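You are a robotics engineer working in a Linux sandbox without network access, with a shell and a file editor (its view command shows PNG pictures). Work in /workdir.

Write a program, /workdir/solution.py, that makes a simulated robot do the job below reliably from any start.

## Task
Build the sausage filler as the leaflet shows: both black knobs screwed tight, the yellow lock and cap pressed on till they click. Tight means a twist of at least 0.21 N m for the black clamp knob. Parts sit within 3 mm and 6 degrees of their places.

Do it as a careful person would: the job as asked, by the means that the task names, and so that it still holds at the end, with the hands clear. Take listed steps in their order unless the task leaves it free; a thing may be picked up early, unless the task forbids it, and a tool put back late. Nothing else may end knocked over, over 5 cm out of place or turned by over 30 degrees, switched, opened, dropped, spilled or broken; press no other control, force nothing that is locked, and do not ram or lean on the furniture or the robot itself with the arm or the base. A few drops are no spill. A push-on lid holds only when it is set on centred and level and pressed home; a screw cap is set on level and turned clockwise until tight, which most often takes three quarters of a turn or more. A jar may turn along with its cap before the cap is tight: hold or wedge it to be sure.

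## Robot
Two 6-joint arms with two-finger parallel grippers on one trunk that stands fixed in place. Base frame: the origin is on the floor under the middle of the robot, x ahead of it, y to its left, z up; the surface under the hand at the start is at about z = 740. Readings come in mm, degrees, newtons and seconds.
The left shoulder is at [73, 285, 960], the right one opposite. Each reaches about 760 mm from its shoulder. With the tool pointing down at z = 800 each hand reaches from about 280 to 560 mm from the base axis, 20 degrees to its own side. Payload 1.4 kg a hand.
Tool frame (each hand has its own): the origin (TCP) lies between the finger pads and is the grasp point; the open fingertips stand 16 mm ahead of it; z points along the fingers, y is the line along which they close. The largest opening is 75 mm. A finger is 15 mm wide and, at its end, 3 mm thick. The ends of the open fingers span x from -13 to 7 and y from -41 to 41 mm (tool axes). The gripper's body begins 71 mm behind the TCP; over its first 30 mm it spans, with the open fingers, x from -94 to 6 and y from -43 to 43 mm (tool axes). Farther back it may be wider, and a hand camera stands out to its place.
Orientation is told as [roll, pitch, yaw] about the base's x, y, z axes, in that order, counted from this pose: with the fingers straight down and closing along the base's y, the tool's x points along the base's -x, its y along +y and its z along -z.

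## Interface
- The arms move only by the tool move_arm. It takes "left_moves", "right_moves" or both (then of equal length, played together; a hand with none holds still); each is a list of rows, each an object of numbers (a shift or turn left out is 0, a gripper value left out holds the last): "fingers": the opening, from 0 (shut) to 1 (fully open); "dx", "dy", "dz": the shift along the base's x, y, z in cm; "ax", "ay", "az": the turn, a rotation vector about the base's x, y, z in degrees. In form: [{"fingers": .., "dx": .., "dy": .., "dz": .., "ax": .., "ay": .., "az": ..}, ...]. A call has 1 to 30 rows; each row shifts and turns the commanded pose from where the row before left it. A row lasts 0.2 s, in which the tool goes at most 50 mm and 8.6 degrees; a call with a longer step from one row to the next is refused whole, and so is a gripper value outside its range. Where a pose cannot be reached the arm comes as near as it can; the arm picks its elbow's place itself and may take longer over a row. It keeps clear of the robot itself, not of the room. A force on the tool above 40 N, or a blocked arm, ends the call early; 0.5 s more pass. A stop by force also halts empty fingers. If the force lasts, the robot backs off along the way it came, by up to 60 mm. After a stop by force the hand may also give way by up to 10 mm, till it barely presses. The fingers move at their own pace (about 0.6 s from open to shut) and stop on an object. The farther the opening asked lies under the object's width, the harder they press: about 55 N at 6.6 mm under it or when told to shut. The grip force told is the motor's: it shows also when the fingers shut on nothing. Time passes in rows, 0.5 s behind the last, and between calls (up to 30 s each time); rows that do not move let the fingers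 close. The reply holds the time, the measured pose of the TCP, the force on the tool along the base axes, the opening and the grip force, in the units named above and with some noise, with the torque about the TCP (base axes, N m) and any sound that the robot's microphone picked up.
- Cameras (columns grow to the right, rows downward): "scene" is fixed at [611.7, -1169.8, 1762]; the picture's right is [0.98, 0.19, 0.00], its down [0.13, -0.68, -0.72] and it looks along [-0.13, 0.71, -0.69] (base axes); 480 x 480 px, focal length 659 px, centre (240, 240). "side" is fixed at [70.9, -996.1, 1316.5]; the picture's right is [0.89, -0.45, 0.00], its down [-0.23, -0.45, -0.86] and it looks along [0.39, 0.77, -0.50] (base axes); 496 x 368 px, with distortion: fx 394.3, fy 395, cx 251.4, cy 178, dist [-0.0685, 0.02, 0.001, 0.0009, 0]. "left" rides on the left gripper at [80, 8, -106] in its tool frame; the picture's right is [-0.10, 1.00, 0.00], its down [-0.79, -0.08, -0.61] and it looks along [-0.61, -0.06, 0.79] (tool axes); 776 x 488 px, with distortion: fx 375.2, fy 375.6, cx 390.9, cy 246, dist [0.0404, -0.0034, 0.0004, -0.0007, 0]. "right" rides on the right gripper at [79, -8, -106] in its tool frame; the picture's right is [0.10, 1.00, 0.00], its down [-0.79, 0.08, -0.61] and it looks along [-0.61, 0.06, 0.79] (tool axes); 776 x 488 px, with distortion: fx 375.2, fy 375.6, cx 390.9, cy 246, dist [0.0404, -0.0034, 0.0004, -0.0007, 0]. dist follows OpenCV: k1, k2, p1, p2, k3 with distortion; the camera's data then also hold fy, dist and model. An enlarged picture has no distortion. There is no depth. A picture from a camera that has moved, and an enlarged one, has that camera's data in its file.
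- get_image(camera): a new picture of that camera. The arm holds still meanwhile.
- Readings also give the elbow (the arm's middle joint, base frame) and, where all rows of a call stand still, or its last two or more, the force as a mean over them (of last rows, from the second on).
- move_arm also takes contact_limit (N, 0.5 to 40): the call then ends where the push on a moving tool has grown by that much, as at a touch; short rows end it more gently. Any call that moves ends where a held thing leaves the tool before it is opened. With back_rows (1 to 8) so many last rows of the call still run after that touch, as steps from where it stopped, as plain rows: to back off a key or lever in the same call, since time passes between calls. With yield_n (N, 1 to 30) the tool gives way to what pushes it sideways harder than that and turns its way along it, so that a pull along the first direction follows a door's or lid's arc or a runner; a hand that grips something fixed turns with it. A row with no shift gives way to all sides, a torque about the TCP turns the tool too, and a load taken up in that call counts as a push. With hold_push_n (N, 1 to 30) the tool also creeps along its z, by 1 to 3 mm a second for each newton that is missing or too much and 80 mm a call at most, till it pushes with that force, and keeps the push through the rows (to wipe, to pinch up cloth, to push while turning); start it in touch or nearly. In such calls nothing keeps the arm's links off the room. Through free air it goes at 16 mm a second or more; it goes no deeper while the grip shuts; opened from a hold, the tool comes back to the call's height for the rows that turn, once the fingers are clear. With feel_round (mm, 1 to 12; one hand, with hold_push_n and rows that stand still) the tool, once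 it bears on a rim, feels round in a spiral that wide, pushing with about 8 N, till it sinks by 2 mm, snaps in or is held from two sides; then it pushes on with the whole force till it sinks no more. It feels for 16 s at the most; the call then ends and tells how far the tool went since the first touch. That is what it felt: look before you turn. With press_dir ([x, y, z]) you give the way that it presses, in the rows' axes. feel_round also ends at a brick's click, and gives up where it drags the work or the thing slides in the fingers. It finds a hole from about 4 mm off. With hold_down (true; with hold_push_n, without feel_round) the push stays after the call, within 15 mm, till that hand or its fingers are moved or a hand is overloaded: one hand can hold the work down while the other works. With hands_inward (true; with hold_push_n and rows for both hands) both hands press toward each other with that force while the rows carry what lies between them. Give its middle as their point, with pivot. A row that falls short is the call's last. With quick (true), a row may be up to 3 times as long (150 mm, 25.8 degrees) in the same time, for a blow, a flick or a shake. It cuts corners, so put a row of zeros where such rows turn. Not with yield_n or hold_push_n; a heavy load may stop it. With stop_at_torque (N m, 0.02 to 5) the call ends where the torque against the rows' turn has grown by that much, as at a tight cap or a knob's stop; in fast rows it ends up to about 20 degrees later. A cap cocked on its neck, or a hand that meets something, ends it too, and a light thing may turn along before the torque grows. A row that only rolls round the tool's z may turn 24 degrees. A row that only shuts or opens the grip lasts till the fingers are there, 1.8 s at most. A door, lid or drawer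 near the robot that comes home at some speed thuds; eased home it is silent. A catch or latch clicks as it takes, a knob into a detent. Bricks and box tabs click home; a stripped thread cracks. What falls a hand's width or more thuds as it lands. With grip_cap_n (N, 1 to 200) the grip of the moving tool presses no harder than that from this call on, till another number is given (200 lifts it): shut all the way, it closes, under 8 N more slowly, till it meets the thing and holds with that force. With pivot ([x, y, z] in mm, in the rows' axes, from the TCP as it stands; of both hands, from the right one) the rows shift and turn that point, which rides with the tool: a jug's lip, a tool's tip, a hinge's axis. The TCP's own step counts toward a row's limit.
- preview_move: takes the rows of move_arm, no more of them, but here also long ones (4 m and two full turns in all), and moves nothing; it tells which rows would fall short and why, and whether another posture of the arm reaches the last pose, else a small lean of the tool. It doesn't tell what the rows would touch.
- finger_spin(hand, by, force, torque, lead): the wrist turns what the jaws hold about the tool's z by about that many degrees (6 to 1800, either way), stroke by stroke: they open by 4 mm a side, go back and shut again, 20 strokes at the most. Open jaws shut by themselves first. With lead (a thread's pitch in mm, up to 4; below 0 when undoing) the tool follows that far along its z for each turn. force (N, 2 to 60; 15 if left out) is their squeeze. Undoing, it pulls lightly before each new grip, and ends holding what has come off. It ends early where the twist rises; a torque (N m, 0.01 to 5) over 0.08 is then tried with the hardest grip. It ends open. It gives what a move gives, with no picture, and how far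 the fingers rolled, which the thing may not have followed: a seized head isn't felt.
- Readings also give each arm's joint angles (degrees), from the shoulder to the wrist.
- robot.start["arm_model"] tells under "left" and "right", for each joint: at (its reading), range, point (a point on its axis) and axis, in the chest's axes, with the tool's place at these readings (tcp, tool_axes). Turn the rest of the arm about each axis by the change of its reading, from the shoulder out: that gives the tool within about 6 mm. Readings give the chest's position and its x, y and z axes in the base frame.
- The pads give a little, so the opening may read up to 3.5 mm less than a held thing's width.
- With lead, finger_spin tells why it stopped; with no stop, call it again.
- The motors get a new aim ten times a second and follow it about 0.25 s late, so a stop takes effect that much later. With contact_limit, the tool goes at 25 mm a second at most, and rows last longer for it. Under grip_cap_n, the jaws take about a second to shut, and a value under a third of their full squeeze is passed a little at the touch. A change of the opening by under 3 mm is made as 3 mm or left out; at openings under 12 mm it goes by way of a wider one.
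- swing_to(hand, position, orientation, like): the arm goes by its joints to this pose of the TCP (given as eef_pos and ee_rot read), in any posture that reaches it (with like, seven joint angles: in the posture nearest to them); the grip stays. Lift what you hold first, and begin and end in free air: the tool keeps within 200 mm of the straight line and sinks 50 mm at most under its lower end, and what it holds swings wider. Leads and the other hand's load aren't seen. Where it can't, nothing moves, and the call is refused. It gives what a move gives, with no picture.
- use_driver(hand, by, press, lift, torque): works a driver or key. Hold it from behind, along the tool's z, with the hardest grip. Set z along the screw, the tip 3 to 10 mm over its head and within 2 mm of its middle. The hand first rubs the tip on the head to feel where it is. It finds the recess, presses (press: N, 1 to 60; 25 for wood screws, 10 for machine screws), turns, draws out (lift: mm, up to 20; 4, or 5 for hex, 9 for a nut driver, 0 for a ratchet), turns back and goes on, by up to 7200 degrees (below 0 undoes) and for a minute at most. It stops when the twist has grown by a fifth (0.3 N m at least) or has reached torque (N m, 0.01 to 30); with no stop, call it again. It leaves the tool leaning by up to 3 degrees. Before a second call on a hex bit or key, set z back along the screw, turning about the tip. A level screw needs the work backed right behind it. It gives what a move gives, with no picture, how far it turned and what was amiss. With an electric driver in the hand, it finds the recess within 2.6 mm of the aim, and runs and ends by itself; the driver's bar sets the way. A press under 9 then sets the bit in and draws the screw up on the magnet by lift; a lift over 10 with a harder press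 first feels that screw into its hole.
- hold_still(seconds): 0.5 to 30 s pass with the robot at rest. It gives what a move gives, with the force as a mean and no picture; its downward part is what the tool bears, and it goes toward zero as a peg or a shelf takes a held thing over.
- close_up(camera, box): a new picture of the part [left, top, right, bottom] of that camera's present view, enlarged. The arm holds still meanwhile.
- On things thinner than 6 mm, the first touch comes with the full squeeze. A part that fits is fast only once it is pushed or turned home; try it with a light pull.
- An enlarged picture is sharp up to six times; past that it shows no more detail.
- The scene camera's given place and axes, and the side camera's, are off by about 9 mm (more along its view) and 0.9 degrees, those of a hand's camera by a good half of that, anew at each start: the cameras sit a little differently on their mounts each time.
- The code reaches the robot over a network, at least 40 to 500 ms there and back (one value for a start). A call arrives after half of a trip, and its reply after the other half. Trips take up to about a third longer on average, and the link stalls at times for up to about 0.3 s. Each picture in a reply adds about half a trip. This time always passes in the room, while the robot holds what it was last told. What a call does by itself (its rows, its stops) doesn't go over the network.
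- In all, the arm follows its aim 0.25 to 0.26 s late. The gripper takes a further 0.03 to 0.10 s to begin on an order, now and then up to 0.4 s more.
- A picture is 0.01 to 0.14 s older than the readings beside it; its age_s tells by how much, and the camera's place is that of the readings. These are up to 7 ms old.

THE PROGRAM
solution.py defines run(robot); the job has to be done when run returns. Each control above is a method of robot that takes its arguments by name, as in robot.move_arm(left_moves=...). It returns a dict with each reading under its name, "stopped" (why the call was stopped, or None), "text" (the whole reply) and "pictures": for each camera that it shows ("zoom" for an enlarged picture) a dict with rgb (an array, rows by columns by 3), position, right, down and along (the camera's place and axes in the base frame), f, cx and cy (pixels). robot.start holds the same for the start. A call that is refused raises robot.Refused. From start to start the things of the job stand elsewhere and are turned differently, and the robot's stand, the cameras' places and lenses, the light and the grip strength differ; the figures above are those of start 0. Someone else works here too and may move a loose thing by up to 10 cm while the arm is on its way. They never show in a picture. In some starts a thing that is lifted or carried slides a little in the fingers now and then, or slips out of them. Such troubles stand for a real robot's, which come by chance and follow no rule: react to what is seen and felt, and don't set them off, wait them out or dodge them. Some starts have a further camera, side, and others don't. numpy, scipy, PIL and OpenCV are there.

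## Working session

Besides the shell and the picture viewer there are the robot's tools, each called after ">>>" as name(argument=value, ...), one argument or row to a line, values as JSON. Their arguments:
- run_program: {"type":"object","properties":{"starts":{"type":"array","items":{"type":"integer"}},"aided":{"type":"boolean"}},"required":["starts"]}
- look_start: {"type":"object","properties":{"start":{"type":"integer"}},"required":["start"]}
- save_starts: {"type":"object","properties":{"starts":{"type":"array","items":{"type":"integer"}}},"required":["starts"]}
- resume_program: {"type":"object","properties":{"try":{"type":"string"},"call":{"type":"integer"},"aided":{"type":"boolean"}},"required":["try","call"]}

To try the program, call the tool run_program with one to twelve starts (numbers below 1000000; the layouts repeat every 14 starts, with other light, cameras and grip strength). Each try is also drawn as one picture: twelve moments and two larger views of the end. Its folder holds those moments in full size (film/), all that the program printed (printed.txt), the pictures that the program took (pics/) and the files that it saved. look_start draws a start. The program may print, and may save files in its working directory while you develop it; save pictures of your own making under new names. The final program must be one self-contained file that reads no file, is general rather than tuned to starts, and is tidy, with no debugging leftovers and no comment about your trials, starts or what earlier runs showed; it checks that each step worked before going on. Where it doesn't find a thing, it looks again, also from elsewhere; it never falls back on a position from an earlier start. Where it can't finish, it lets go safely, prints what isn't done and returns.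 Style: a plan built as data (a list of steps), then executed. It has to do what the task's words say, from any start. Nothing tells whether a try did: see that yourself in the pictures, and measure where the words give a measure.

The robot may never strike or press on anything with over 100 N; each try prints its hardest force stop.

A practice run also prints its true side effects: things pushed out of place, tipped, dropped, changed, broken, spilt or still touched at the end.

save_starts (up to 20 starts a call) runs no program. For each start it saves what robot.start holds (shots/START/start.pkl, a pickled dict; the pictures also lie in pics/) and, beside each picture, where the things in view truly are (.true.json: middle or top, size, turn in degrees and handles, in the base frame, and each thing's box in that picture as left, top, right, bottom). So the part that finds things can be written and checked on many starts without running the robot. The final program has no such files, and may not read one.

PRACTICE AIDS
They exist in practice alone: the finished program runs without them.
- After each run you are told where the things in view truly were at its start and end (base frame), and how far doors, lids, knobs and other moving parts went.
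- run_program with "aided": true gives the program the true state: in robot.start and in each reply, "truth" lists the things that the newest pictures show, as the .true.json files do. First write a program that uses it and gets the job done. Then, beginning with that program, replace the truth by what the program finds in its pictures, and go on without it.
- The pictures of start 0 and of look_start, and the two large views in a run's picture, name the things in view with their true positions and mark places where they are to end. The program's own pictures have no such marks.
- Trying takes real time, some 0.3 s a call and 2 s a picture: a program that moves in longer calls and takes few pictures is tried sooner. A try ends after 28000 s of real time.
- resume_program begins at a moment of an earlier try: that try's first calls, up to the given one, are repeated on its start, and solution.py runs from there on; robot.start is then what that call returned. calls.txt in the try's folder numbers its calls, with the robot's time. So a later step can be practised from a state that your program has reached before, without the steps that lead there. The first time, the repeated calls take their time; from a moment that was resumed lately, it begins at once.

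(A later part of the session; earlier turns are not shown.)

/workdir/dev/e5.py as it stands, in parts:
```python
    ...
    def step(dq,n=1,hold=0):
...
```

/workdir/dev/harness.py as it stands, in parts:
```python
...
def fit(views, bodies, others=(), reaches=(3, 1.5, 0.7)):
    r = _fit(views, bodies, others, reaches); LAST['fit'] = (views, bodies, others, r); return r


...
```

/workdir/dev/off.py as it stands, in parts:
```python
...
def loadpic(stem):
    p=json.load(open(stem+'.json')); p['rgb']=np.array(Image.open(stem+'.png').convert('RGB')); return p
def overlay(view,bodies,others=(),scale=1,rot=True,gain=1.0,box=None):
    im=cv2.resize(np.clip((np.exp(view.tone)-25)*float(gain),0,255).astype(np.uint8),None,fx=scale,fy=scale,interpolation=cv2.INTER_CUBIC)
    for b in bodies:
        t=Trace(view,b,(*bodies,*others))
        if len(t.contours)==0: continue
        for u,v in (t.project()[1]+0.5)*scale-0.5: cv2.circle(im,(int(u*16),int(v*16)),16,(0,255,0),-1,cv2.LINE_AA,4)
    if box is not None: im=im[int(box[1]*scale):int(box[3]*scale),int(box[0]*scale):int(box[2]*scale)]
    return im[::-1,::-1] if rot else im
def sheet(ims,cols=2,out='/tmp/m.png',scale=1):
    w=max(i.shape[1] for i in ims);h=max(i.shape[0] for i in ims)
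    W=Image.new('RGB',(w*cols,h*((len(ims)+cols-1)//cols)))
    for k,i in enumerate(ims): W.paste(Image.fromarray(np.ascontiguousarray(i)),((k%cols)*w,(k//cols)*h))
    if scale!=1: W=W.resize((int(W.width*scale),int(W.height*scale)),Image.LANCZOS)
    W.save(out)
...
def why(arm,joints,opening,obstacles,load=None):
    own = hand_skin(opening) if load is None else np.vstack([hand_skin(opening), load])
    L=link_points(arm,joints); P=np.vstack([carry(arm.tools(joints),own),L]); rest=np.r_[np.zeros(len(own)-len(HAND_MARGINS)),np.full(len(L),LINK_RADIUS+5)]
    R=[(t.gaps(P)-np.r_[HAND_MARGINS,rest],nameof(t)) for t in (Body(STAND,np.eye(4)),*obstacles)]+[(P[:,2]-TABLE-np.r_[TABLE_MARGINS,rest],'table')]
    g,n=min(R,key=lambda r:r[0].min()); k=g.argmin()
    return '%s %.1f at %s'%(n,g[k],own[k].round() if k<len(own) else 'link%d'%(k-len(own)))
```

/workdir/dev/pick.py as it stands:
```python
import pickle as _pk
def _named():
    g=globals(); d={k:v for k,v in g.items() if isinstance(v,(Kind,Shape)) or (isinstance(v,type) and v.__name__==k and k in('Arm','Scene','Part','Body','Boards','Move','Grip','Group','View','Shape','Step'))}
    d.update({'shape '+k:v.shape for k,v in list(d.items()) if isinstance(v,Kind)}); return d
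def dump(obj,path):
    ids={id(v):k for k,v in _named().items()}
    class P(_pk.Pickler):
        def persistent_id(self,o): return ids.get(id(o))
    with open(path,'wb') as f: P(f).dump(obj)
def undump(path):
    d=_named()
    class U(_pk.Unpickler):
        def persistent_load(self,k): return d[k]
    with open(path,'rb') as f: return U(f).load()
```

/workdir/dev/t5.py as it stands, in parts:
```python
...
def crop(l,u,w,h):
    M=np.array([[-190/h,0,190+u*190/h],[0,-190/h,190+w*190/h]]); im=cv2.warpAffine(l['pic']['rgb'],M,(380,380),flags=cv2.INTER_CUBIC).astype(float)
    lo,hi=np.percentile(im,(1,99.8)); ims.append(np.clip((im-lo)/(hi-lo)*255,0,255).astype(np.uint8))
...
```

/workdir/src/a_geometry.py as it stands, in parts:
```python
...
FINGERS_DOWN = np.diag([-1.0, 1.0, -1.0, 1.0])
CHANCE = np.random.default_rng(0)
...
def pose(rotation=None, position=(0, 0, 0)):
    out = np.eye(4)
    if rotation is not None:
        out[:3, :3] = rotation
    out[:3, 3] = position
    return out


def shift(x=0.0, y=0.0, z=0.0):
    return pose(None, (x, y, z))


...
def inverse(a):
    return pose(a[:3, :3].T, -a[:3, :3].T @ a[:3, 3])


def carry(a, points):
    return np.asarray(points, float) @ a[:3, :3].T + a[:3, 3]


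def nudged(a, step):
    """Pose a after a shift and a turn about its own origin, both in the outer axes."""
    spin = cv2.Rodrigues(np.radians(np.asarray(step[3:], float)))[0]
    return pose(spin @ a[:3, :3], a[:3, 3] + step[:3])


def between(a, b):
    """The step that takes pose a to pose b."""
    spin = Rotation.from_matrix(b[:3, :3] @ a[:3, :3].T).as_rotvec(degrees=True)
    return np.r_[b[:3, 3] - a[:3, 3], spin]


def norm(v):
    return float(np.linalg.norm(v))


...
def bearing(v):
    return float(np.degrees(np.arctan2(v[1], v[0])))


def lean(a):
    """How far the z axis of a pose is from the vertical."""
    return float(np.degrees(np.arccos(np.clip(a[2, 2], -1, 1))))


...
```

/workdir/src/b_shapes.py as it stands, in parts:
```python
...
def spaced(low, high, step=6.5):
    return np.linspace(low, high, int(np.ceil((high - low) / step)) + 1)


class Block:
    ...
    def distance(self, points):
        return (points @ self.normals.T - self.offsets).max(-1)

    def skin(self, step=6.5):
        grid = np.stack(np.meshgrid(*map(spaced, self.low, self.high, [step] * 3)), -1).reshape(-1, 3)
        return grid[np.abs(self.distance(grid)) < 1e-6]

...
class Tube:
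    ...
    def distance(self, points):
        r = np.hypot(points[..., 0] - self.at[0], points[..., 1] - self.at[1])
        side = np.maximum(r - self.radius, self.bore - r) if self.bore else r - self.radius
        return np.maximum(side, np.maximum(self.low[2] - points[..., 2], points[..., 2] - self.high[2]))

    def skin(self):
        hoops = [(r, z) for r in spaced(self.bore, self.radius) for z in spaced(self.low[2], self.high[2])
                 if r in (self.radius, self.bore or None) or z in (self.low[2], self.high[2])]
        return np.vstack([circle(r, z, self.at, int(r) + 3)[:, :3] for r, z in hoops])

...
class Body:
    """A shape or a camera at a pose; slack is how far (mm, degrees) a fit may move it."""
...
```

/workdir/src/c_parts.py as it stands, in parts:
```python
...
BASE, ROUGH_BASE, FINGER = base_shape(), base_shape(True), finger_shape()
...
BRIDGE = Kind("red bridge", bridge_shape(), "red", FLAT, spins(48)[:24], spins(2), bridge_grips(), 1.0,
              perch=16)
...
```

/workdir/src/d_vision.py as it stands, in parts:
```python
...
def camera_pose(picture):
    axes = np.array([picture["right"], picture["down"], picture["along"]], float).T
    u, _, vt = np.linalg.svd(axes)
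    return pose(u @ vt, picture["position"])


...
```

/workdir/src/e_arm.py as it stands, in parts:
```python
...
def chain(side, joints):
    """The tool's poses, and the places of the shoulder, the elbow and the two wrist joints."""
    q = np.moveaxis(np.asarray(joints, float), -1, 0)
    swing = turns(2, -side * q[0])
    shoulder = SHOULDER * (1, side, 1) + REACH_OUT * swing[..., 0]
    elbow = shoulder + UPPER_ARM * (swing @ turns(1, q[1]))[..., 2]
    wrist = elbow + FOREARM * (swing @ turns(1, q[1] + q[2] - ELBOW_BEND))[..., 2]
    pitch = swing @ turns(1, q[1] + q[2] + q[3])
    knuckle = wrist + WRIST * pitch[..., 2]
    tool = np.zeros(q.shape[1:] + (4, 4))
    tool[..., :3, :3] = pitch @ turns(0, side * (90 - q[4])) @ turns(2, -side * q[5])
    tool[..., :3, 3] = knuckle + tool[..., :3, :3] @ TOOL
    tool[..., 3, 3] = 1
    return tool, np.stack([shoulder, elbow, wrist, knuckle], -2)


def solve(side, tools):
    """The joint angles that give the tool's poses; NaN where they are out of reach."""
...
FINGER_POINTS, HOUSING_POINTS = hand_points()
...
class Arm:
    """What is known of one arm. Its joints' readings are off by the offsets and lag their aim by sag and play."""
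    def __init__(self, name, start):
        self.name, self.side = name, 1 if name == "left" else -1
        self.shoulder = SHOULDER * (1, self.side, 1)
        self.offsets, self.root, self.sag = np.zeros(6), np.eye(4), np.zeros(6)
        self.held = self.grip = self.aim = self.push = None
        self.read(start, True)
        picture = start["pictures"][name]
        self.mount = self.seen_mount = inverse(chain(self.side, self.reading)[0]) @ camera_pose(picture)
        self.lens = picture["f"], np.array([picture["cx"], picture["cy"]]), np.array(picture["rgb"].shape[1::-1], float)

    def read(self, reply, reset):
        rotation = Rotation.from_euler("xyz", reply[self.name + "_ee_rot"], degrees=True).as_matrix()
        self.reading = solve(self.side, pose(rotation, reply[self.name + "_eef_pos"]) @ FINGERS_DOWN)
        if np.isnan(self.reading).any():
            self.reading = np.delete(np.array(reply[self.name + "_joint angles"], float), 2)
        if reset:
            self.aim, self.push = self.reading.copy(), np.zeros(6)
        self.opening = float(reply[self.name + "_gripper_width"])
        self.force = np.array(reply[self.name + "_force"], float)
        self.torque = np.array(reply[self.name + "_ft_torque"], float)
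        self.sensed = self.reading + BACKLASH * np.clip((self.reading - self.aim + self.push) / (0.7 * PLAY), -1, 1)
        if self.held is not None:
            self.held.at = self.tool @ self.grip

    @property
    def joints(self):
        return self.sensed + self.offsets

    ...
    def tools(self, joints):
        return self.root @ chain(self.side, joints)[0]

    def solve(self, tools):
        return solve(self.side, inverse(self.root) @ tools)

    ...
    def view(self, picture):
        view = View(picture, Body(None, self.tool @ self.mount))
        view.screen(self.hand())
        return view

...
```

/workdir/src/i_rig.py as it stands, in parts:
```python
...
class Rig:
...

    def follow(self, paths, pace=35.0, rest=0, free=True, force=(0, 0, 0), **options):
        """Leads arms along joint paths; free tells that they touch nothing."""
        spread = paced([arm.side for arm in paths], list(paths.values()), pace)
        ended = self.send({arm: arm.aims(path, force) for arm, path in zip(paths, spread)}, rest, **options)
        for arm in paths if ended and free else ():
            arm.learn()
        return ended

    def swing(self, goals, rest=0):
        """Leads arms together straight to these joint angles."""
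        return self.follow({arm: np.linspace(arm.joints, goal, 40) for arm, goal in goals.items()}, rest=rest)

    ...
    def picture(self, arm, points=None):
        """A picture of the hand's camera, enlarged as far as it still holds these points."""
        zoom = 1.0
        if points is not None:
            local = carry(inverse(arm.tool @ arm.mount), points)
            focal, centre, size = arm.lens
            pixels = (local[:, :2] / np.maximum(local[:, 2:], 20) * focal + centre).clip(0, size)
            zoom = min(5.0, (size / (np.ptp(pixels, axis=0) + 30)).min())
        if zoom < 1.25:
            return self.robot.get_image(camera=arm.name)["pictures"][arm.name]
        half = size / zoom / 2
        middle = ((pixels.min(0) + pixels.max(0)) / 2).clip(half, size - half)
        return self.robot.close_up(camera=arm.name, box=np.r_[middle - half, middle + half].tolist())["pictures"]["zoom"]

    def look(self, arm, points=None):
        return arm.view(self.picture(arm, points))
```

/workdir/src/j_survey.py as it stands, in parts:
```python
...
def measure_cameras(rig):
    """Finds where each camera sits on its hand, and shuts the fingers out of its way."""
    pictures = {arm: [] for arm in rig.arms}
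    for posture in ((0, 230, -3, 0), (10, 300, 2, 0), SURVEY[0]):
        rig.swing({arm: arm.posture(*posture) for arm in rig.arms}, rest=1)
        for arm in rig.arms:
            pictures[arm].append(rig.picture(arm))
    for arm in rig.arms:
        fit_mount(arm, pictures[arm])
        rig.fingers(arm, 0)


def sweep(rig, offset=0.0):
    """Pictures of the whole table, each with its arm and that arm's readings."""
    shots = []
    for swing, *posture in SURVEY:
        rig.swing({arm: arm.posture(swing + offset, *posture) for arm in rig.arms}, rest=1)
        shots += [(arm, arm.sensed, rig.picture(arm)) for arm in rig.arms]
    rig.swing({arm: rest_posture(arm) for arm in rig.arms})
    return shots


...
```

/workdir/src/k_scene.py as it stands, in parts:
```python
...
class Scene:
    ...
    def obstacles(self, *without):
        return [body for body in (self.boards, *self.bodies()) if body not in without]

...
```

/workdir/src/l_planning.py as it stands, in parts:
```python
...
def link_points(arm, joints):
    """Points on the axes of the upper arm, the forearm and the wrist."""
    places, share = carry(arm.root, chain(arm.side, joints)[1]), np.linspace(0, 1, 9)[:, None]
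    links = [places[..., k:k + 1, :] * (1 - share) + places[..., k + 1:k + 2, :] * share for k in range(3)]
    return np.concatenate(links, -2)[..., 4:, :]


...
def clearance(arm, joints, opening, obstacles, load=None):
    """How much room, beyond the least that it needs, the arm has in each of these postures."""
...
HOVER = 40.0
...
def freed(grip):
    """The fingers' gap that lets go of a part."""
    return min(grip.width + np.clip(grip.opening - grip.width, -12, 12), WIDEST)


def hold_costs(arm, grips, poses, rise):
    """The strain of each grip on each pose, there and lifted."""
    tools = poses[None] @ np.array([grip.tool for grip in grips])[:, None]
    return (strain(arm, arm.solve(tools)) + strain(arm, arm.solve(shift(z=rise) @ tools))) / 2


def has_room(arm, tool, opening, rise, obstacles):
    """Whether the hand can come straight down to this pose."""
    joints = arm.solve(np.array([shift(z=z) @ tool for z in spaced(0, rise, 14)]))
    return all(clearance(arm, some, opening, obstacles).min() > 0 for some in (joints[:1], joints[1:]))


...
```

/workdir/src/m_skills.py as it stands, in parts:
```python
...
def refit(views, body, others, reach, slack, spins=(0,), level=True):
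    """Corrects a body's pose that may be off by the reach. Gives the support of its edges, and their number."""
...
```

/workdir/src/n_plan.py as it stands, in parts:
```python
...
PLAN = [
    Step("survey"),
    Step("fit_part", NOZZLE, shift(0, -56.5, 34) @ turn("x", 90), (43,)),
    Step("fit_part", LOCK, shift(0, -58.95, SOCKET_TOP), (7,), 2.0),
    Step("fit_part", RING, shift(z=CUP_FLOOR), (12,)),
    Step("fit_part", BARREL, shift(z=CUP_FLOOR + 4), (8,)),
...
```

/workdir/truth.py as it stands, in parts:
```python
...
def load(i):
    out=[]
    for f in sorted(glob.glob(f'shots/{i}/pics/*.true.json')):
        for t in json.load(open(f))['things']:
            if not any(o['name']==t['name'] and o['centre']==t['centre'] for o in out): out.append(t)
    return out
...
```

View /tmp/m.png

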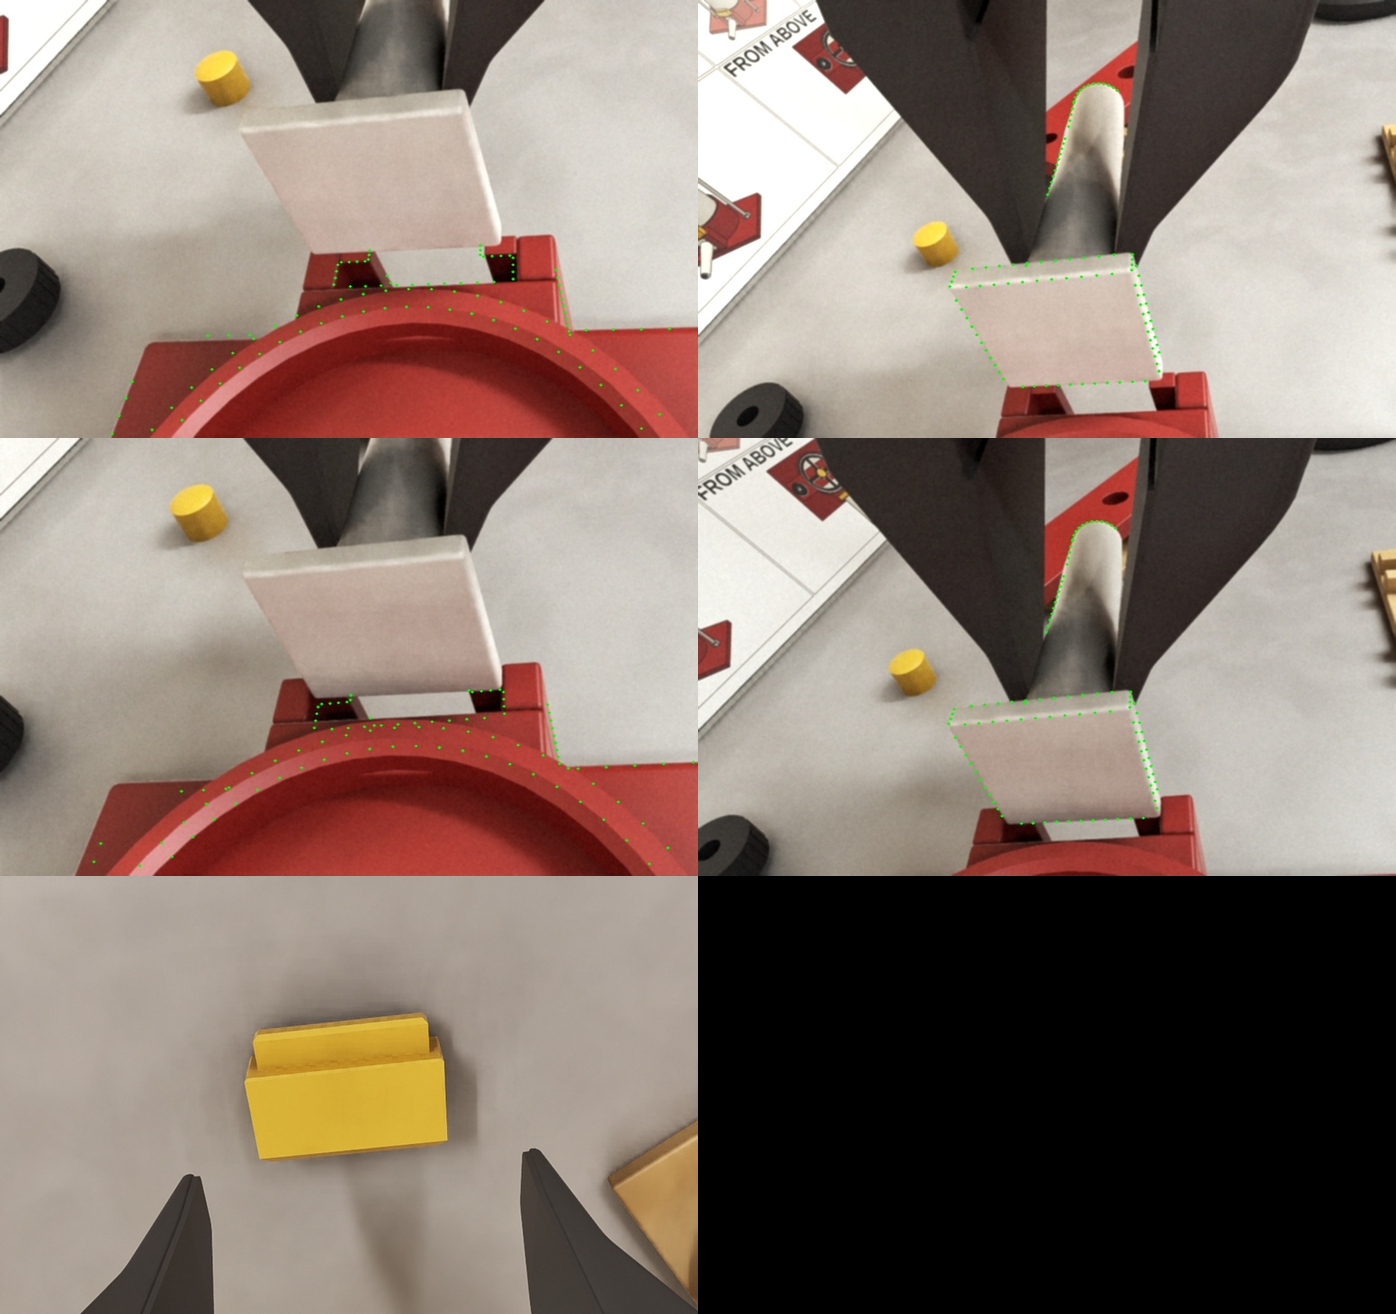

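```bash
cd /workdir && export OMP_NUM_THREADS=1 OPENBLAS_NUM_THREADS=1 && cat runs/018_start2/pics/087_right.json; echo; for n in 68 72 76 77 78; do grep -A16 "^$n " runs/018_start2/replies.txt | grep -E "right_(eef|ee_rot|joint)|clock" | tr '\n' ' '; echo; done; cat > /tmp/a.py <<'E'
exec(open('dev/off.py').read()); exec(open('dev/pick.py').read())
D=undump('runs/018_start2/state_55.pkl'); arm=D['arms'][1]; S=D['rest']['scene']
p0=loadpic('runs/018_start2/pics/000_right'); 
import re
st=pickle.load(open('shots/2/start.pkl','rb'))
a0=Arm('right',st); nominal=a0.mount
print(nominal)
ims=[]
for n in ('087_right','088_zoom','089_zoom','092_right','093_zoom','094_zoom'):
    p=loadpic('runs/018_start2/pics/'+n); T=camera_pose(p)@inverse(nominal); q=solve(-1,T); print(n,T[:3,3],q,p.get('age_s'))
    if 'right' in n:
        arm.sensed=q; arm.opening=18.6; v=arm.view(p); c0=v.camera.at.copy()
        best=[]
        for k in range(12):
            B=Body(BASE,nudged(S.base.at,CHANCE.normal(0,(3,3,3,.3,.3,1))),(10,10,10,2,2,3)); r=fit([v],[B],[],(8,5,3,1.5,.8,.5)); best.append((r[0],B.at))
        best.sort(key=lambda b:-b[0][0]); print([round(b[0][0],2) for b in best]); print(between(S.base.at,best[0][1]))
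        ims.append(overlay(v,[Body(BASE,best[0][1])]))
sheet(ims,2)
E
python3 /tmp/a.py
```

```text
{"position": [360.8, -184.9, 933.7], "right": [0.9356, 0.1653, 0.312], "down": [-0.1043, -0.7147, 0.6915], "along": [0.3373, -0.6796, -0.6515], "f": 375.2, "cx": 390.9, "cy": 246.0, "fy": 375.6, "dist": [0.0404, -0.0034, 0.0004, -0.0007, 0], "model": "radial", "age_s": 0.049}
68 move_arm {} clock: 158.8 right_eef_pos: [404.7, -273.5, 845.9] right_ee_rot: [18.9, -6.7, -88.2] right_joint angles: [-0.1, 8.7, 0.0, 129.8, 22.3, 95.8, 86.0] 
72 move_arm {} clock: 160.8 right_eef_pos: [405.7, -276.7, 836.9] right_ee_rot: [18.7, -7.0, -88.9] right_joint angles: [-0.4, 10.3, 0.0, 130.4, 20.4, 96.2, 86.3] 
76 move_arm {} clock: 163.5 right_eef_pos: [410.4, -275.3, 834.3] right_ee_rot: [19.6, -6.8, -87.2] right_joint angles: [-0.6, 11.2, 0.0, 130.4, 18.4, 95.3, 84.5] 
77 move_arm {} clock: 164.4 right_eef_pos: [409.4, -275.6, 832.7] right_ee_rot: [19.1, -6.8, -87.0] right_joint angles: [-0.6, 11.5, 0.0, 130.2, 18.8, 95.3, 84.4] 
78 move_arm {} clock: 165.2 right_eef_pos: [408.9, -275.4, 832.8] right_ee_rot: [19.0, -6.5, -87.0] right_joint angles: [-0.8, 11.5, 0.0, 130.1, 19.0, 94.9, 84.3] 
[[   0.1    -0.79   -0.61   78.91]
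 [   1.      0.08    0.06   -7.76]
 [  -0.     -0.61    0.79 -106.3 ]
 [   0.      0.      0.      1.  ]]
087_right [ 405.75 -273.4   845.75] [ -0.06   8.85 129.74  22.    95.76  85.98] 0.049
[0.79, 0.63, 0.58, 0.56, 0.56, 0.56, 0.47, 0.45, 0.45, 0.4, 0.39, 0.34]
[ 2.47 -3.88 -2.27  0.13 -0.27 -0.11]
088_zoom [ 406.2  -273.4   845.84] [ -0.06   8.87 129.74  21.89  95.76  85.98] 0.032
089_zoom [ 406.21 -273.41  845.84] [ -0.06   8.86 129.75  21.88  95.77  85.99] 0.051
092_right [ 405.41 -277.22  834.23] [ -0.49  10.8  130.28  20.32  96.19  86.31] 0.053
[0.76, 0.6, 0.58, 0.57, 0.53, 0.49, 0.47, 0.43, 0.42, 0.41, 0.39, 0.38]
[ 2.08 -3.68 -2.3   0.12 -0.15 -0.07]
093_zoom [ 405.4  -277.22  834.22] [ -0.49  10.8  130.28  20.32  96.19  86.32] 0.026
094_zoom [ 405.39 -277.32  834.22] [ -0.51  10.8  130.28  20.33  96.18  86.3 ] 0.055
```

View /tmp/m.png

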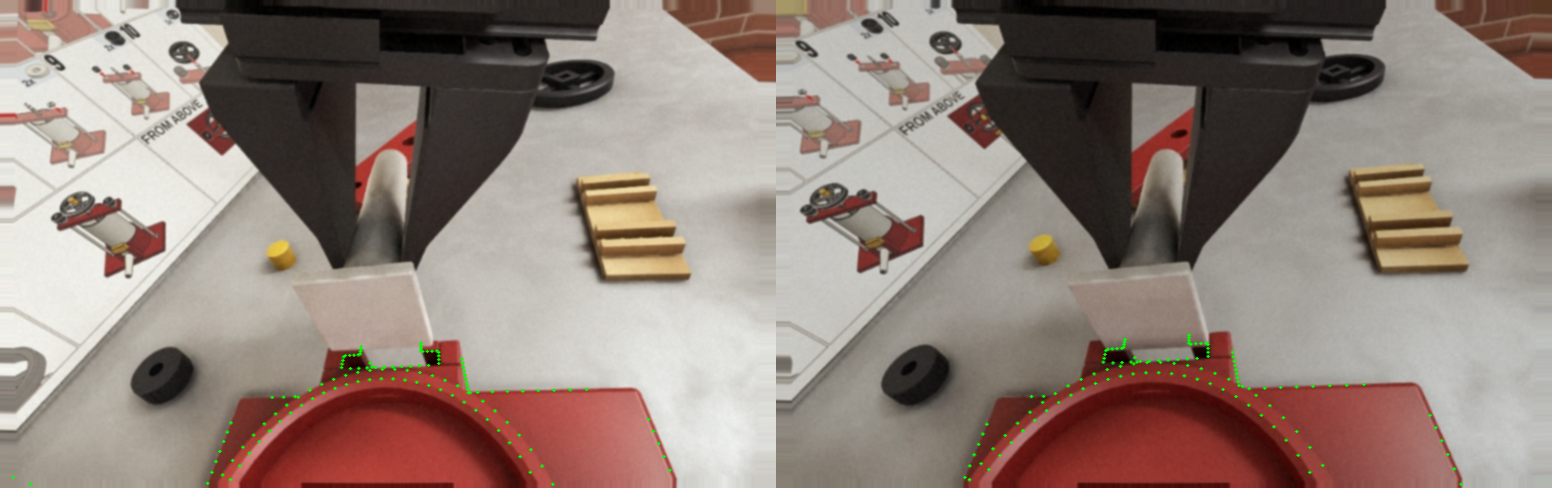

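```bash
cd /workdir && export OMP_NUM_THREADS=1 OPENBLAS_NUM_THREADS=1 && ls runs/018_start2/film; python3 -c "
from PIL import Image;import glob
for f in sorted(glob.glob('runs/018_start2/film/*'))[-3:]: print(f,Image.open(f).size)"; cat > /tmp/a.py <<'E'
exec(open('dev/off.py').read()); exec(open('dev/pick.py').read())
D=undump('runs/018_start2/state_152.pkl'); arm=D['arms'][1]; S=D['rest']['scene']
q=np.array([-23.3,57.1,99.4,59.5,30,45.2])+arm.offsets
print(chain(-1,q)[1], arm.tools(q)[:3,3]); print(why(arm,q,39,S.obstacles(S.parts[5])))
br=[p for p in S.parts if p.kind is BRIDGE][0]; print(br.at[:3,3],bearing(br.at[:,0]))
L=link_points(arm,q); print(br.distance(L).round()); H=carry(arm.tools(q),HOUSING_POINTS); d=br.distance(H); print(d.min(),HOUSING_POINTS[d.argmin()])
print(carry(inverse(arm.tools(q)),br.skin[np.argsort([np.linalg.norm(L-p,axis=1).min() for p in br.skin])[:3]]))
E
python3 /tmp/a.py
```

```text
00_0s.png
01_18s.png
02_31s.png
03_53s.png
04_74s.png
05_95s.png
06_137s.png
07_161s.png
08_198s.png
09_235s.png
10_261s.png
11_311s.png
runs/018_start2/film/09_235s.png (640, 400)
runs/018_start2/film/10_261s.png (640, 400)
runs/018_start2/film/11_311s.png (640, 400)
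[[  78.37 -307.9   960.  ]
 [ 281.89 -395.47 1103.55]
 [ 424.42 -456.78  904.73]
 [ 380.8  -438.02  847.84]] [ 395.61 -263.54  814.99]
nozzle -8.0 at [-71.  20. -49.]
[ 432.59 -488.86  756.26] 60.02192348305926
[263. 281. 299. 317. 335. 335. 310. 285. 260. 235. 210. 185. 160. 135. 135. 128. 121. 114. 107. 100.  93.  86.  79.]
10.726816405559543 [ -99.   49. -108.]
[[-123.2    34.43 -149.19]
 [-125.45   31.34 -154.17]
 [-120.95   37.52 -144.2 ]]
```

```bash
cd /workdir && python3 - <<'E'
from PIL import Image
import glob
F=['runs/018_start2/film/%s.png'%n for n in ('06_137s','07_161s','09_235s','11_311s')]
W=Image.new('RGB',(1600,1400))
for k,f in enumerate(F):
    i=Image.open(f).convert('RGB').crop((120,0,440,280) if k<3 else (120,100,440,380)).resize((800,700),Image.LANCZOS).point(lambda v:int(255*(v/255)**0.7)); W.paste(i,((k%2)*800,(k//2)*700))
W.save('/tmp/m.png')
E
```

```text
(no output)
```

View /tmp/m.png

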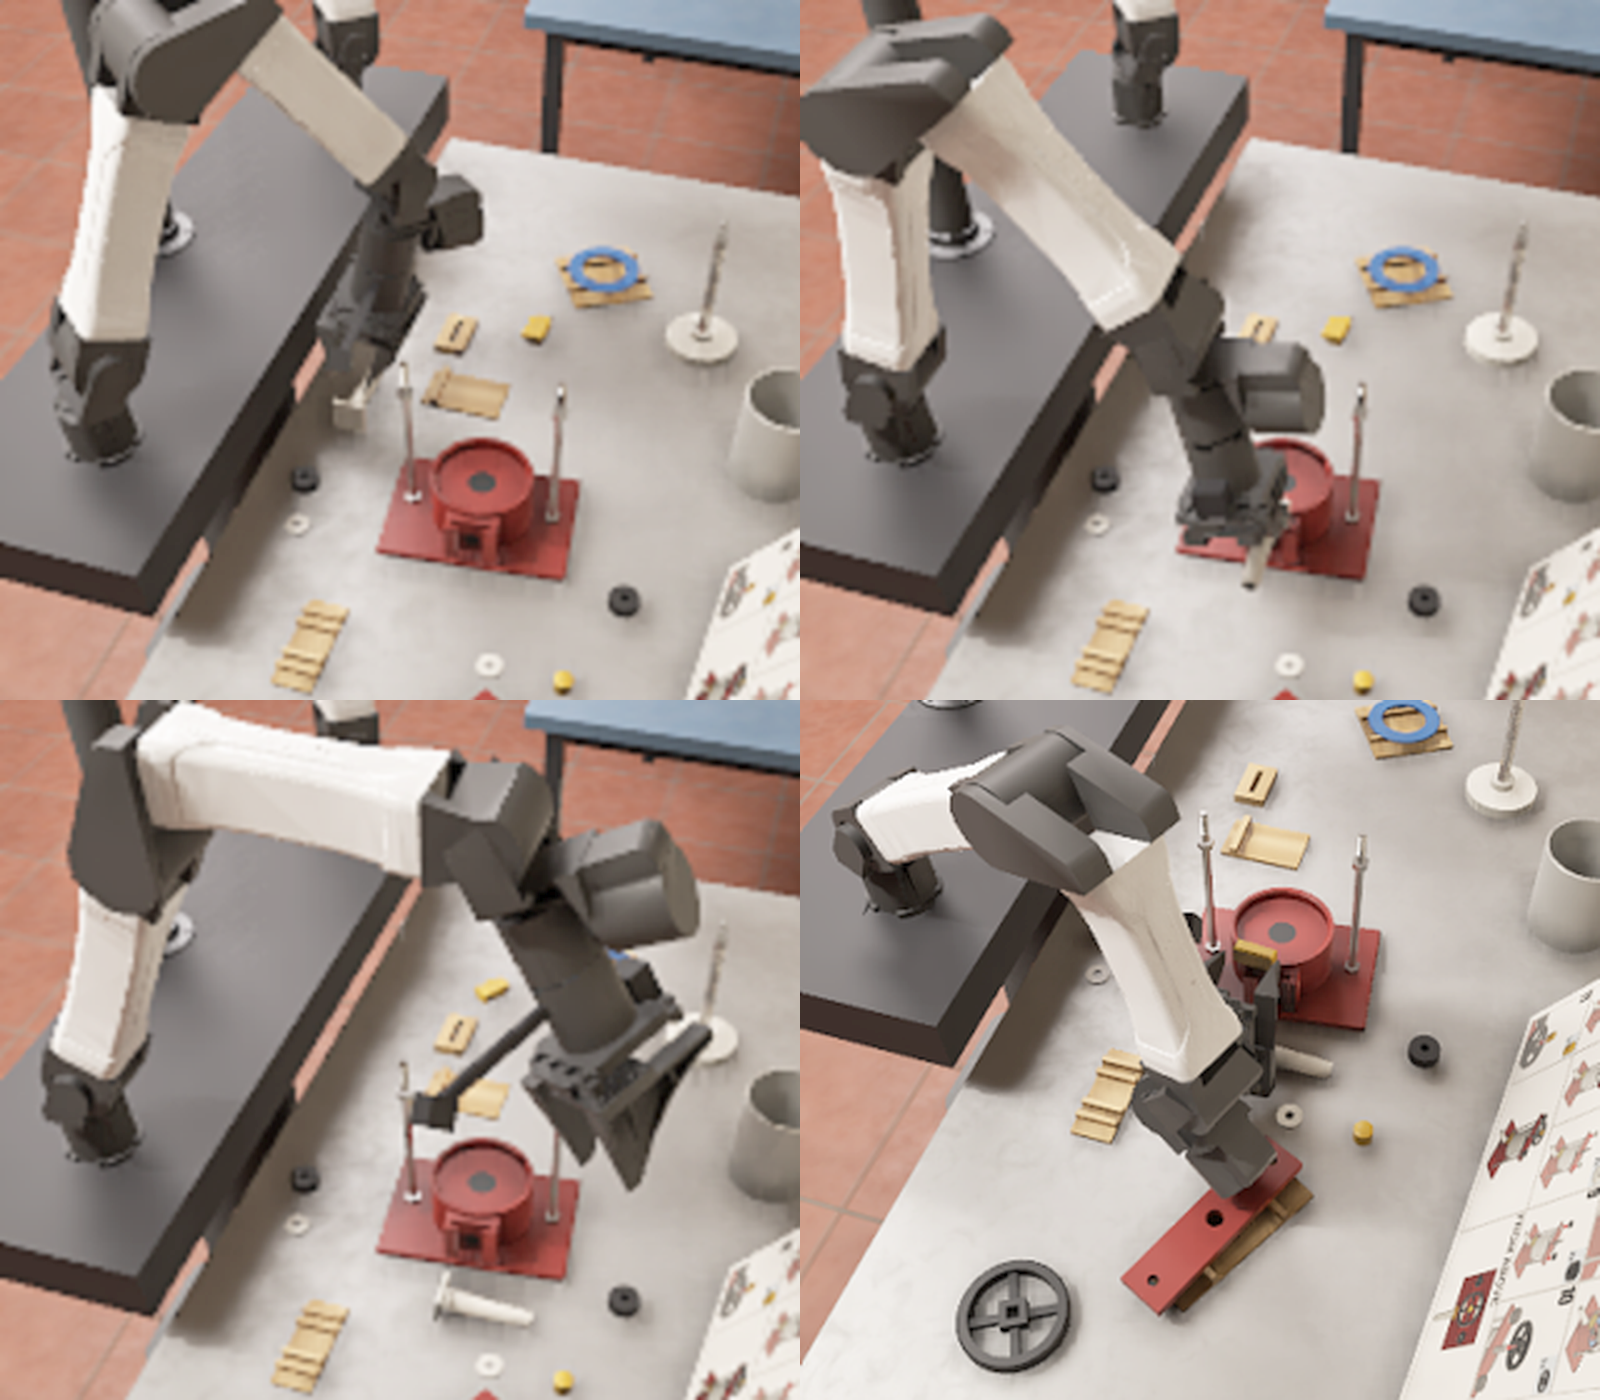

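```bash
cd /workdir && export OMP_NUM_THREADS=1 OPENBLAS_NUM_THREADS=1 && python3 - <<'E'
p='src/e_arm.py'; s=open(p).read()
s=s.replace('''"""The tool's poses, and the places of the shoulder, the elbow and the two wrist joints."""''','''"""The tool's poses, and the places of the shoulder, the elbow, the two wrist joints and the wrist's motor."""''')
s=s.replace("np.stack([shoulder, elbow, wrist, knuckle], -2)","np.stack([shoulder, elbow, wrist, knuckle, knuckle - 58 * pitch[..., 0]], -2)")
s=s.replace('''        self.mount = self.seen_mount = inverse(chain(self.side, self.reading)[0]) @ camera_pose(picture)
''','''        self.mount = self.seen_mount = self.told_mount = inverse(chain(self.side, self.reading)[0]) @ camera_pose(picture)
''')
s=s.replace('''        self.reading = solve(self.side, pose(rotation, reply[self.name + "_eef_pos"]) @ FINGERS_DOWN)
        if np.isnan(self.reading).any():
            self.reading = np.delete(np.array(reply[self.name + "_joint angles"], float), 2)
        if reset:
            self.aim, self.push = self.reading.copy(), np.zeros(6)
        self.opening = float(reply[self.name + "_gripper_width"])
        self.force = np.array(reply[self.name + "_force"], float)
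        self.torque = np.array(reply[self.name + "_ft_torque"], float)
        self.sensed''','''        self.reading = np.delete(np.array(reply[self.name + "_joint angles"], float), 2)
        self.opening = float(reply[self.name + "_gripper_width"])
        self.force = np.array(reply[self.name + "_force"], float)
        self.torque = np.array(reply[self.name + "_ft_torque"], float)
        self.locate(pose(rotation, reply[self.name + "_eef_pos"]) @ FINGERS_DOWN, reset)

    def locate(self, told_tool, reset=False):
        reading = solve(self.side, told_tool)
        if np.isfinite(reading).all():
            self.reading = reading
        if reset:
            self.aim, self.push = self.reading.copy(), np.zeros(6)
        self.sensed''')
open(p,'w').write(s)
p='src/l_planning.py'; s=open(p).read()
s=s.replace('''"""Points on the axes of the upper arm, the forearm and the wrist."""
    places, share = carry(arm.root, chain(arm.side, joints)[1]), np.linspace(0, 1, 9)[:, None]
    links = [places[..., k:k + 1, :] * (1 - share) + places[..., k + 1:k + 2, :] * share for k in range(3)]
    return np.concatenate(links, -2)[..., 4:, :]''','''"""Points on the axes of the upper arm, the forearm, the wrist and its motor."""
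    places = carry(arm.root, chain(arm.side, joints)[1])
    shares = [np.linspace(0, 1, count + 1)[1:, None] for count in (8, 8, 3, 3)]
    links = [places[..., k:k + 1, :] * (1 - share) + places[..., k + 1:k + 2, :] * share for k, share in enumerate(shares)]
    return np.concatenate(links, -2)[..., 3:, :]''')
open(p,'w').write(s)
p='src/i_rig.py'; s=open(p).read()
s=s.replace('''            return self.robot.get_image(camera=arm.name)["pictures"][arm.name]
        half = size / zoom / 2
        middle = ((pixels.min(0) + pixels.max(0)) / 2).clip(half, size - half)
        return self.robot.close_up(camera=arm.name, box=np.r_[middle - half, middle + half].tolist())["pictures"]["zoom"]
''','''            picture = self.robot.get_image(camera=arm.name)["pictures"][arm.name]
        else:
            half = size / zoom / 2
            middle = ((pixels.min(0) + pixels.max(0)) / 2).clip(half, size - half)
            picture = self.robot.close_up(camera=arm.name, box=np.r_[middle - half, middle + half].tolist())["pictures"]["zoom"]
        arm.locate(camera_pose(picture) @ inverse(arm.told_mount))
        return picture
''')
s=s.replace("def follow(self, paths, pace=35.0, rest=0,","def follow(self, paths, pace=35.0, rest=3,").replace("def swing(self, goals, rest=0):","def swing(self, goals, rest=3):")
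s=s.replace("        return arm.view(self.picture(arm, points))","        picture = self.picture(arm, points)\n        return arm.view(picture)")
open(p,'w').write(s)
p='src/j_survey.py'; s=open(p).read()
s=s.replace(", rest=1)",")")
s=s.replace("        shots += [(arm, arm.sensed, rig.picture(arm)) for arm in rig.arms]","        pictures = [rig.picture(arm) for arm in rig.arms]\n        shots += [(arm, arm.sensed, picture) for arm, picture in zip(rig.arms, pictures)]")
open(p,'w').write(s)
E
cat > /tmp/a.py <<'E'
exec(open('dev/off.py').read()); exec(open('dev/pick.py').read())
D=undump('runs/018_start2/state_55.pkl'); arm=D['arms'][1]; S=D['rest']['scene']
st=pickle.load(open('shots/2/start.pkl','rb')); arm.told_mount=Arm('right',st).mount
def V(n,op):
    p=loadpic('runs/018_start2/pics/'+n); arm.sensed=solve(-1,camera_pose(p)@inverse(arm.told_mount)); arm.opening=op; return arm.view(p)
ims=[]
for a,b,op in (('087_right','088_zoom',18.6),('153_right','154_zoom',39)):
    vs=[V(a,op),V(b,op)]; R=[]; t0=time.process_time()
    for k in range(10):
        B=Body(BASE,nudged(S.base.at,CHANCE.normal(0,(2,2,2,.2,.2,.5))))
        r=refit(vs[:1],B,[],12,(4,4,4,.4,.4,1),level=False); B.slack=(2,2,2,.3,.3,.5); r2=fit(vs,[B],[],(1.5,.8,.5))[0]; R.append((r2,B.at)); print('%.2f %.2f'%(r[0],r2[0]),between(S.base.at,B.at))
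    print(time.process_time()-t0)
    ims.append(overlay(vs[1],[Body(BASE,max(R,key=lambda r:r[0])[1])]))
sheet(ims,2)
E
python3 /tmp/a.py
```

```text
0.81 0.82 [ 1.73 -3.47 -1.47 -0.1  -0.03 -0.23]
0.81 0.82 [ 1.73 -3.47 -1.47 -0.11 -0.03 -0.23]
0.81 0.82 [ 1.74 -3.47 -1.47 -0.1  -0.03 -0.23]
0.81 0.83 [ 1.74 -3.47 -1.48 -0.1  -0.03 -0.23]
0.81 0.82 [ 1.73 -3.47 -1.47 -0.11 -0.03 -0.23]
0.81 0.82 [ 1.73 -3.47 -1.47 -0.1  -0.03 -0.23]
0.81 0.82 [ 1.74 -3.47 -1.47 -0.1  -0.03 -0.23]
0.81 0.82 [ 1.73 -3.47 -1.47 -0.1  -0.03 -0.23]
0.81 0.82 [ 1.73 -3.47 -1.47 -0.1  -0.03 -0.23]
0.81 0.82 [ 1.74 -3.47 -1.47 -0.1  -0.03 -0.23]
1.300296092
0.79 0.80 [ 0.65 -2.66  1.02  0.03  0.07 -0.56]
0.79 0.80 [ 0.65 -2.66  1.02  0.03  0.07 -0.56]
0.79 0.80 [ 0.65 -2.66  1.02  0.04  0.07 -0.56]
0.79 0.80 [ 0.65 -2.66  1.02  0.03  0.07 -0.56]
0.79 0.80 [ 0.65 -2.65  1.02  0.04  0.07 -0.56]
0.52 0.80 [ 0.66 -2.68  1.02  0.01  0.06 -0.57]
0.60 0.80 [ 0.66 -2.62  0.99  0.06  0.05 -0.56]
0.79 0.80 [ 0.65 -2.66  1.02  0.03  0.07 -0.56]
0.73 0.80 [ 0.66 -2.6   1.    0.08  0.06 -0.56]
0.79 0.80 [ 0.65 -2.65  1.02  0.04  0.07 -0.56]
1.8085114820000001
```

View /tmp/m.png

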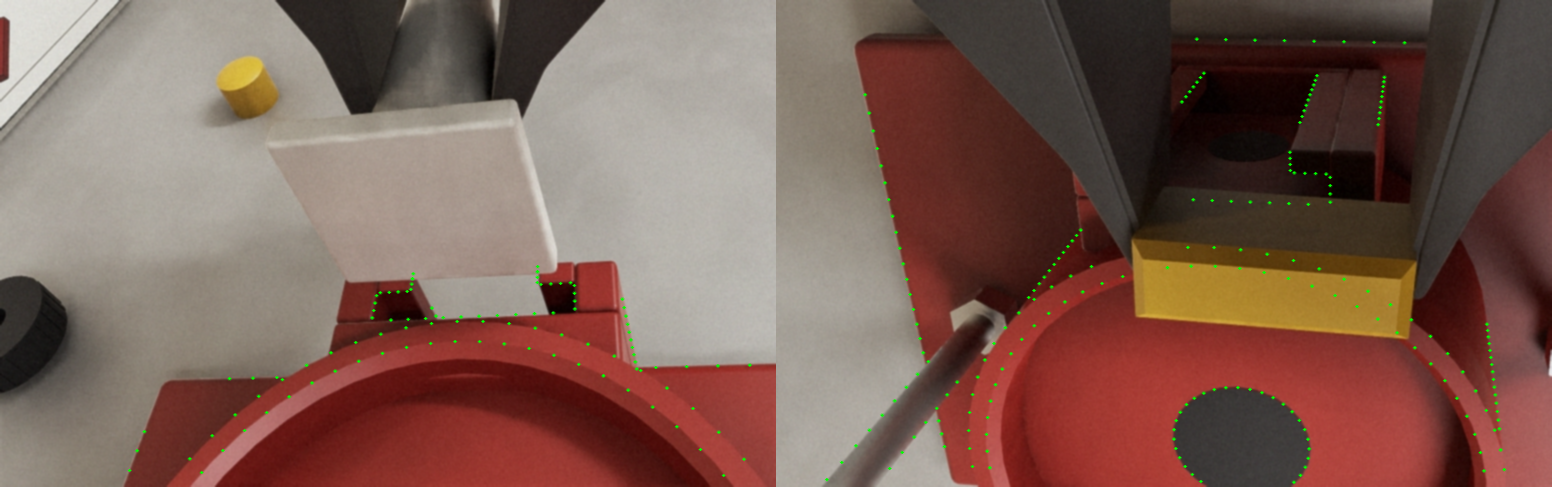

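```bash
cd /workdir && export OMP_NUM_THREADS=1 OPENBLAS_NUM_THREADS=1 && cut -c1-230 runs/018_start7/log.txt | sed -n '6,34p'; cat >> dev/off.py <<'E'
import collections
def why_take(arms,S,part,rough=True,n=6):
    C=collections.Counter()
    for arm in arms:
        grips=[g for g in part.kind.grips if rough or not g.rough]; src=part.at@part.kind.symmetry
        H=hold_costs(arm,grips,src,HOVER)
        for g,h in zip(grips,H):
            for k in np.flatnonzero(np.isfinite(h)):
                T=src[k]@g.tool
                if has_room(arm,T,g.opening,HOVER,S.obstacles()): C[arm.name,'ok','rough'*g.rough]+=1
                else:
                    J=arm.solve(np.array([shift(z=z)@T for z in spaced(0,HOVER,14)])); j=clearance(arm,J,g.opening,S.obstacles()).argmin()
                    C[arm.name,why(arm,J[j],g.opening,S.obstacles()).rsplit(' at',1)[0].rsplit(' ',1)[0]]+=1
    return C.most_common(12)
def why_seat(arms,S,part,seat,rise):
    C=collections.Counter()
    for arm in arms:
        grips=[g for g in part.kind.grips if not g.rough]; src=seat@part.kind.symmetry
        H=hold_costs(arm,grips,src,rise); ob=S.obstacles(part)
        for g,h in zip(grips,H):
            for k in np.flatnonzero(np.isfinite(h)):
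                T=src[k]@g.tool
                if has_room(arm,T,freed(g),rise,ob): C[arm.name,'ok',round(180-lean(T))]+=1
                else:
                    J=arm.solve(np.array([shift(z=z)@T for z in spaced(0,rise,14)])); j=clearance(arm,J,freed(g),ob).argmin()
                    C[arm.name,why(arm,J[j],freed(g),ob).rsplit(' at',1)[0].rsplit(' ',1)[0]]+=1
    return C.most_common(12)
E
cat > /tmp/a.py <<'E'
exec(open('dev/off.py').read()); exec(open('dev/pick.py').read())
for f,k in (('runs/018_start3/state_54.pkl',1),('runs/018_start7/state_96.pkl',2)):
    D=undump(f); arms=D['arms']; S=D['rest']['scene']; step=PLAN[k]; part=[p for p in S.loose if p.kind is step.kind][0]
    print(why_take(arms,S,part)); print(why_seat(arms,S,part,S.base.at@shift(z=step.release)@step.seat,step.entries[0]+14))
E
python3 /tmp/a.py
```

```text
  55  108.6   fetch fit_part nozzle
  55  108.6    take nozzle Move(left tilt 34->26 cost 5.2)
  57  142.3     travel left [ 12.1  69.1  41.2  45.  113.3  41.5] -> None q [ 12.  69.  41.  46. 113.  41.] F [-12.   3.   1.]
  58  142.3     sight left nozzle . 16 -> True sup 0.85/160 err [0.1 6.1 0.2] on base est [-222.  -324.7   13.2] true [-219.7 -322.9   13. ] tilt 97.7/7 yaw -56.4/-56.0
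  59  144.7     glide left [629.5 209.8 778.8] -> True miss [-0.1 -0.2  0.5 -0.4 -0.  -0.1] F [ 3. -2.  3.]
  60  144.7     sight left nozzle . 5 -> True sup 0.57/325 err [-0.   6.   0.3] on base est [-221.8 -324.6   13.3] true [-219.7 -322.9   13. ] tilt 97.6/7 yaw -56.4/-56.0
  60  144.7     settle left [629.4 209.7 778.9] [0. 0. 0.] 2.00 2 -> None miss [-0.3 -0.3  0.7 -0.4  0.2 -0. ] F [ 3. -2.  3.]
  61  147.0     glide left [629.4 209.7 762.9] 6 free=False -> True miss [-1.8 -0.2 -4.2 -0.2  0.5 -0. ] F [-0. -1.  3.]
  63  149.0     settle left [629.4 209.7 762.9] [0. 0. 0.] 2.20 2 -> None miss [ 0.7 -0.6  0.9 -0.1  0.1  0. ] F [-5.  0.  2.]
  66  152.3     sight_held left 6 -> True sup 0.83/99 open 18.4 err [2.6 5.3 0.6] on base est [-222.7 -325.7   42.6] true [-218.1 -325.3   42. ] tilt 97.6/6 yaw -55.7/-56.0
  66  152.3    =take -> True opening 18.4
  66  152.3   insert left fit_part nozzle [ -0.  -56.5  34. ]
  69  161.9    travel left [ 38.3  56.2  55.3  48.7  73.6 -37.5] -> None q [ 38.  56.  55.  50.  73. -38.] F [ 9. -5. -0.]
  69  161.9    line_up left [ -0.  -56.5  34. ] 51 3
  71  161.9     sight_work left [464.7 -99.8 825. ] -> True sup 0.72/425 base err [-3.   4.7 -0.8 -0.2  0.8  0.7]
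  72  161.9     sight_held left 5 -> True sup 0.84/99 open 18.4 err [-2.5  4.2 -0.5] on base est [ -3.3 -98.5  96.4] true [ -3.  -99.2  96. ] tilt 89.9/2 yaw -168.3/-169.0
  73  165.1     glide left [451.7 -54.3 832.4] 6 free=False -> True miss [-2.9  4.4 -4.2  0.6  1.2  0.5] F [ 2. -2.  2.]
  79  170.9     settle left [451.7 -54.3 832.4] [-35.3  -0.1  25.9] 3 -> None miss [-2.   3.2 -2.8  0.5  0.7  0.3] F [ 2. -2. -2.]
  79  170.9    =line_up -> None offset [-1.1  3.7 54.3  0.6  0.6 -0.3]
  79  170.9    line_up left [ -0.  -56.5  34. ] 46 0.80
  81  170.9     sight_work left [459.6 -96.6 819.2] -> True sup 0.87/356 base err [ 1.7  1.8  0.6 -0.3  0.3  0.8]
  82  170.9     sight_held left 5 -> True sup 0.84/99 open 18.4 err [ 1.6  1.2 -1.1] on base est [   1.8 -101.4   86.7] true [   2.5 -102.3   88. ] tilt 90.6/1 yaw -168.6/-169.0
  83  173.4     glide left [455.5 -57.  828.4] 6 free=False -> True miss [-0.8  2.6 -8.3  0.5  0.9  0.3] F [-10.   6.  -0.]
  89  179.3     settle left [455.5 -57.  828.4] [-35.3  -0.2  25.9] 0.80 -> None miss [-1.4  2.6 -5.4  0.4  0.7  0.3] F [-6.  4.  1.]
  89  179.3    =line_up -> None offset [-0.6  2.9 51.8  0.6  0.6 -0.4]
  90  181.7    glide left [455.4 -57.1 816.4] 3 free=False -> True miss [-4.2  4.7 -9.8  1.2  1.5  0.3] F [-2.  1.  3.]
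  91  199.6     ! move_arm {'hold_push_n': 8, 'feel_round': 3, 'press_dir': [0, 0, -1]} left joints allow a turn about the tool's z of: [80.0, -160.0] / the left tool went since the first touch: [0.0, 0.6, -1.2]
  91  199.6    feel_in left 8 -> None q [ 38.  58.  57.  45.  71. -36.] F [-5.  9. 10.]
  92  202.4    glide left [455.2 -57.3 780.4] 6 free=False -> True miss [ -1.6   7.8 -41.7   1.5   0.7  -0.4] F [-8. 12. 20.]
[(('left', 'ok', ''), 141), (('left', 'table'), 83), (('left', 'nozzle'), 36), (('right', 'table'), 24), (('right', 'ok', ''), 23), (('left', 'STAND'), 17), (('left', 'Boards'), 2), (('right', 'STAND'), 1)]
[(('right', 'BASE'), 81), (('right', 'STAND'), 80), (('left', 'STAND'), 61), (('left', 'BASE'), 25), (('right', 'ok', 38), 1), (('right', 'ok', 32), 1), (('right', 'ok', 31), 1)]
[(('left', 'ok', 'rough'), 8), (('right', 'ok', 'rough'), 8), (('left', 'ok', ''), 5), (('right', 'ok', ''), 5), (('left', 'SEAL_BOARD'), 2), (('right', 'BASE'), 2)]
[(('right', 'BASE'), 6), (('left', 'Boards'), 2), (('left', 'BASE'), 1), (('left', 'table'), 1), (('right', 'red bridge'), 1), (('right', 'table'), 1)]
```

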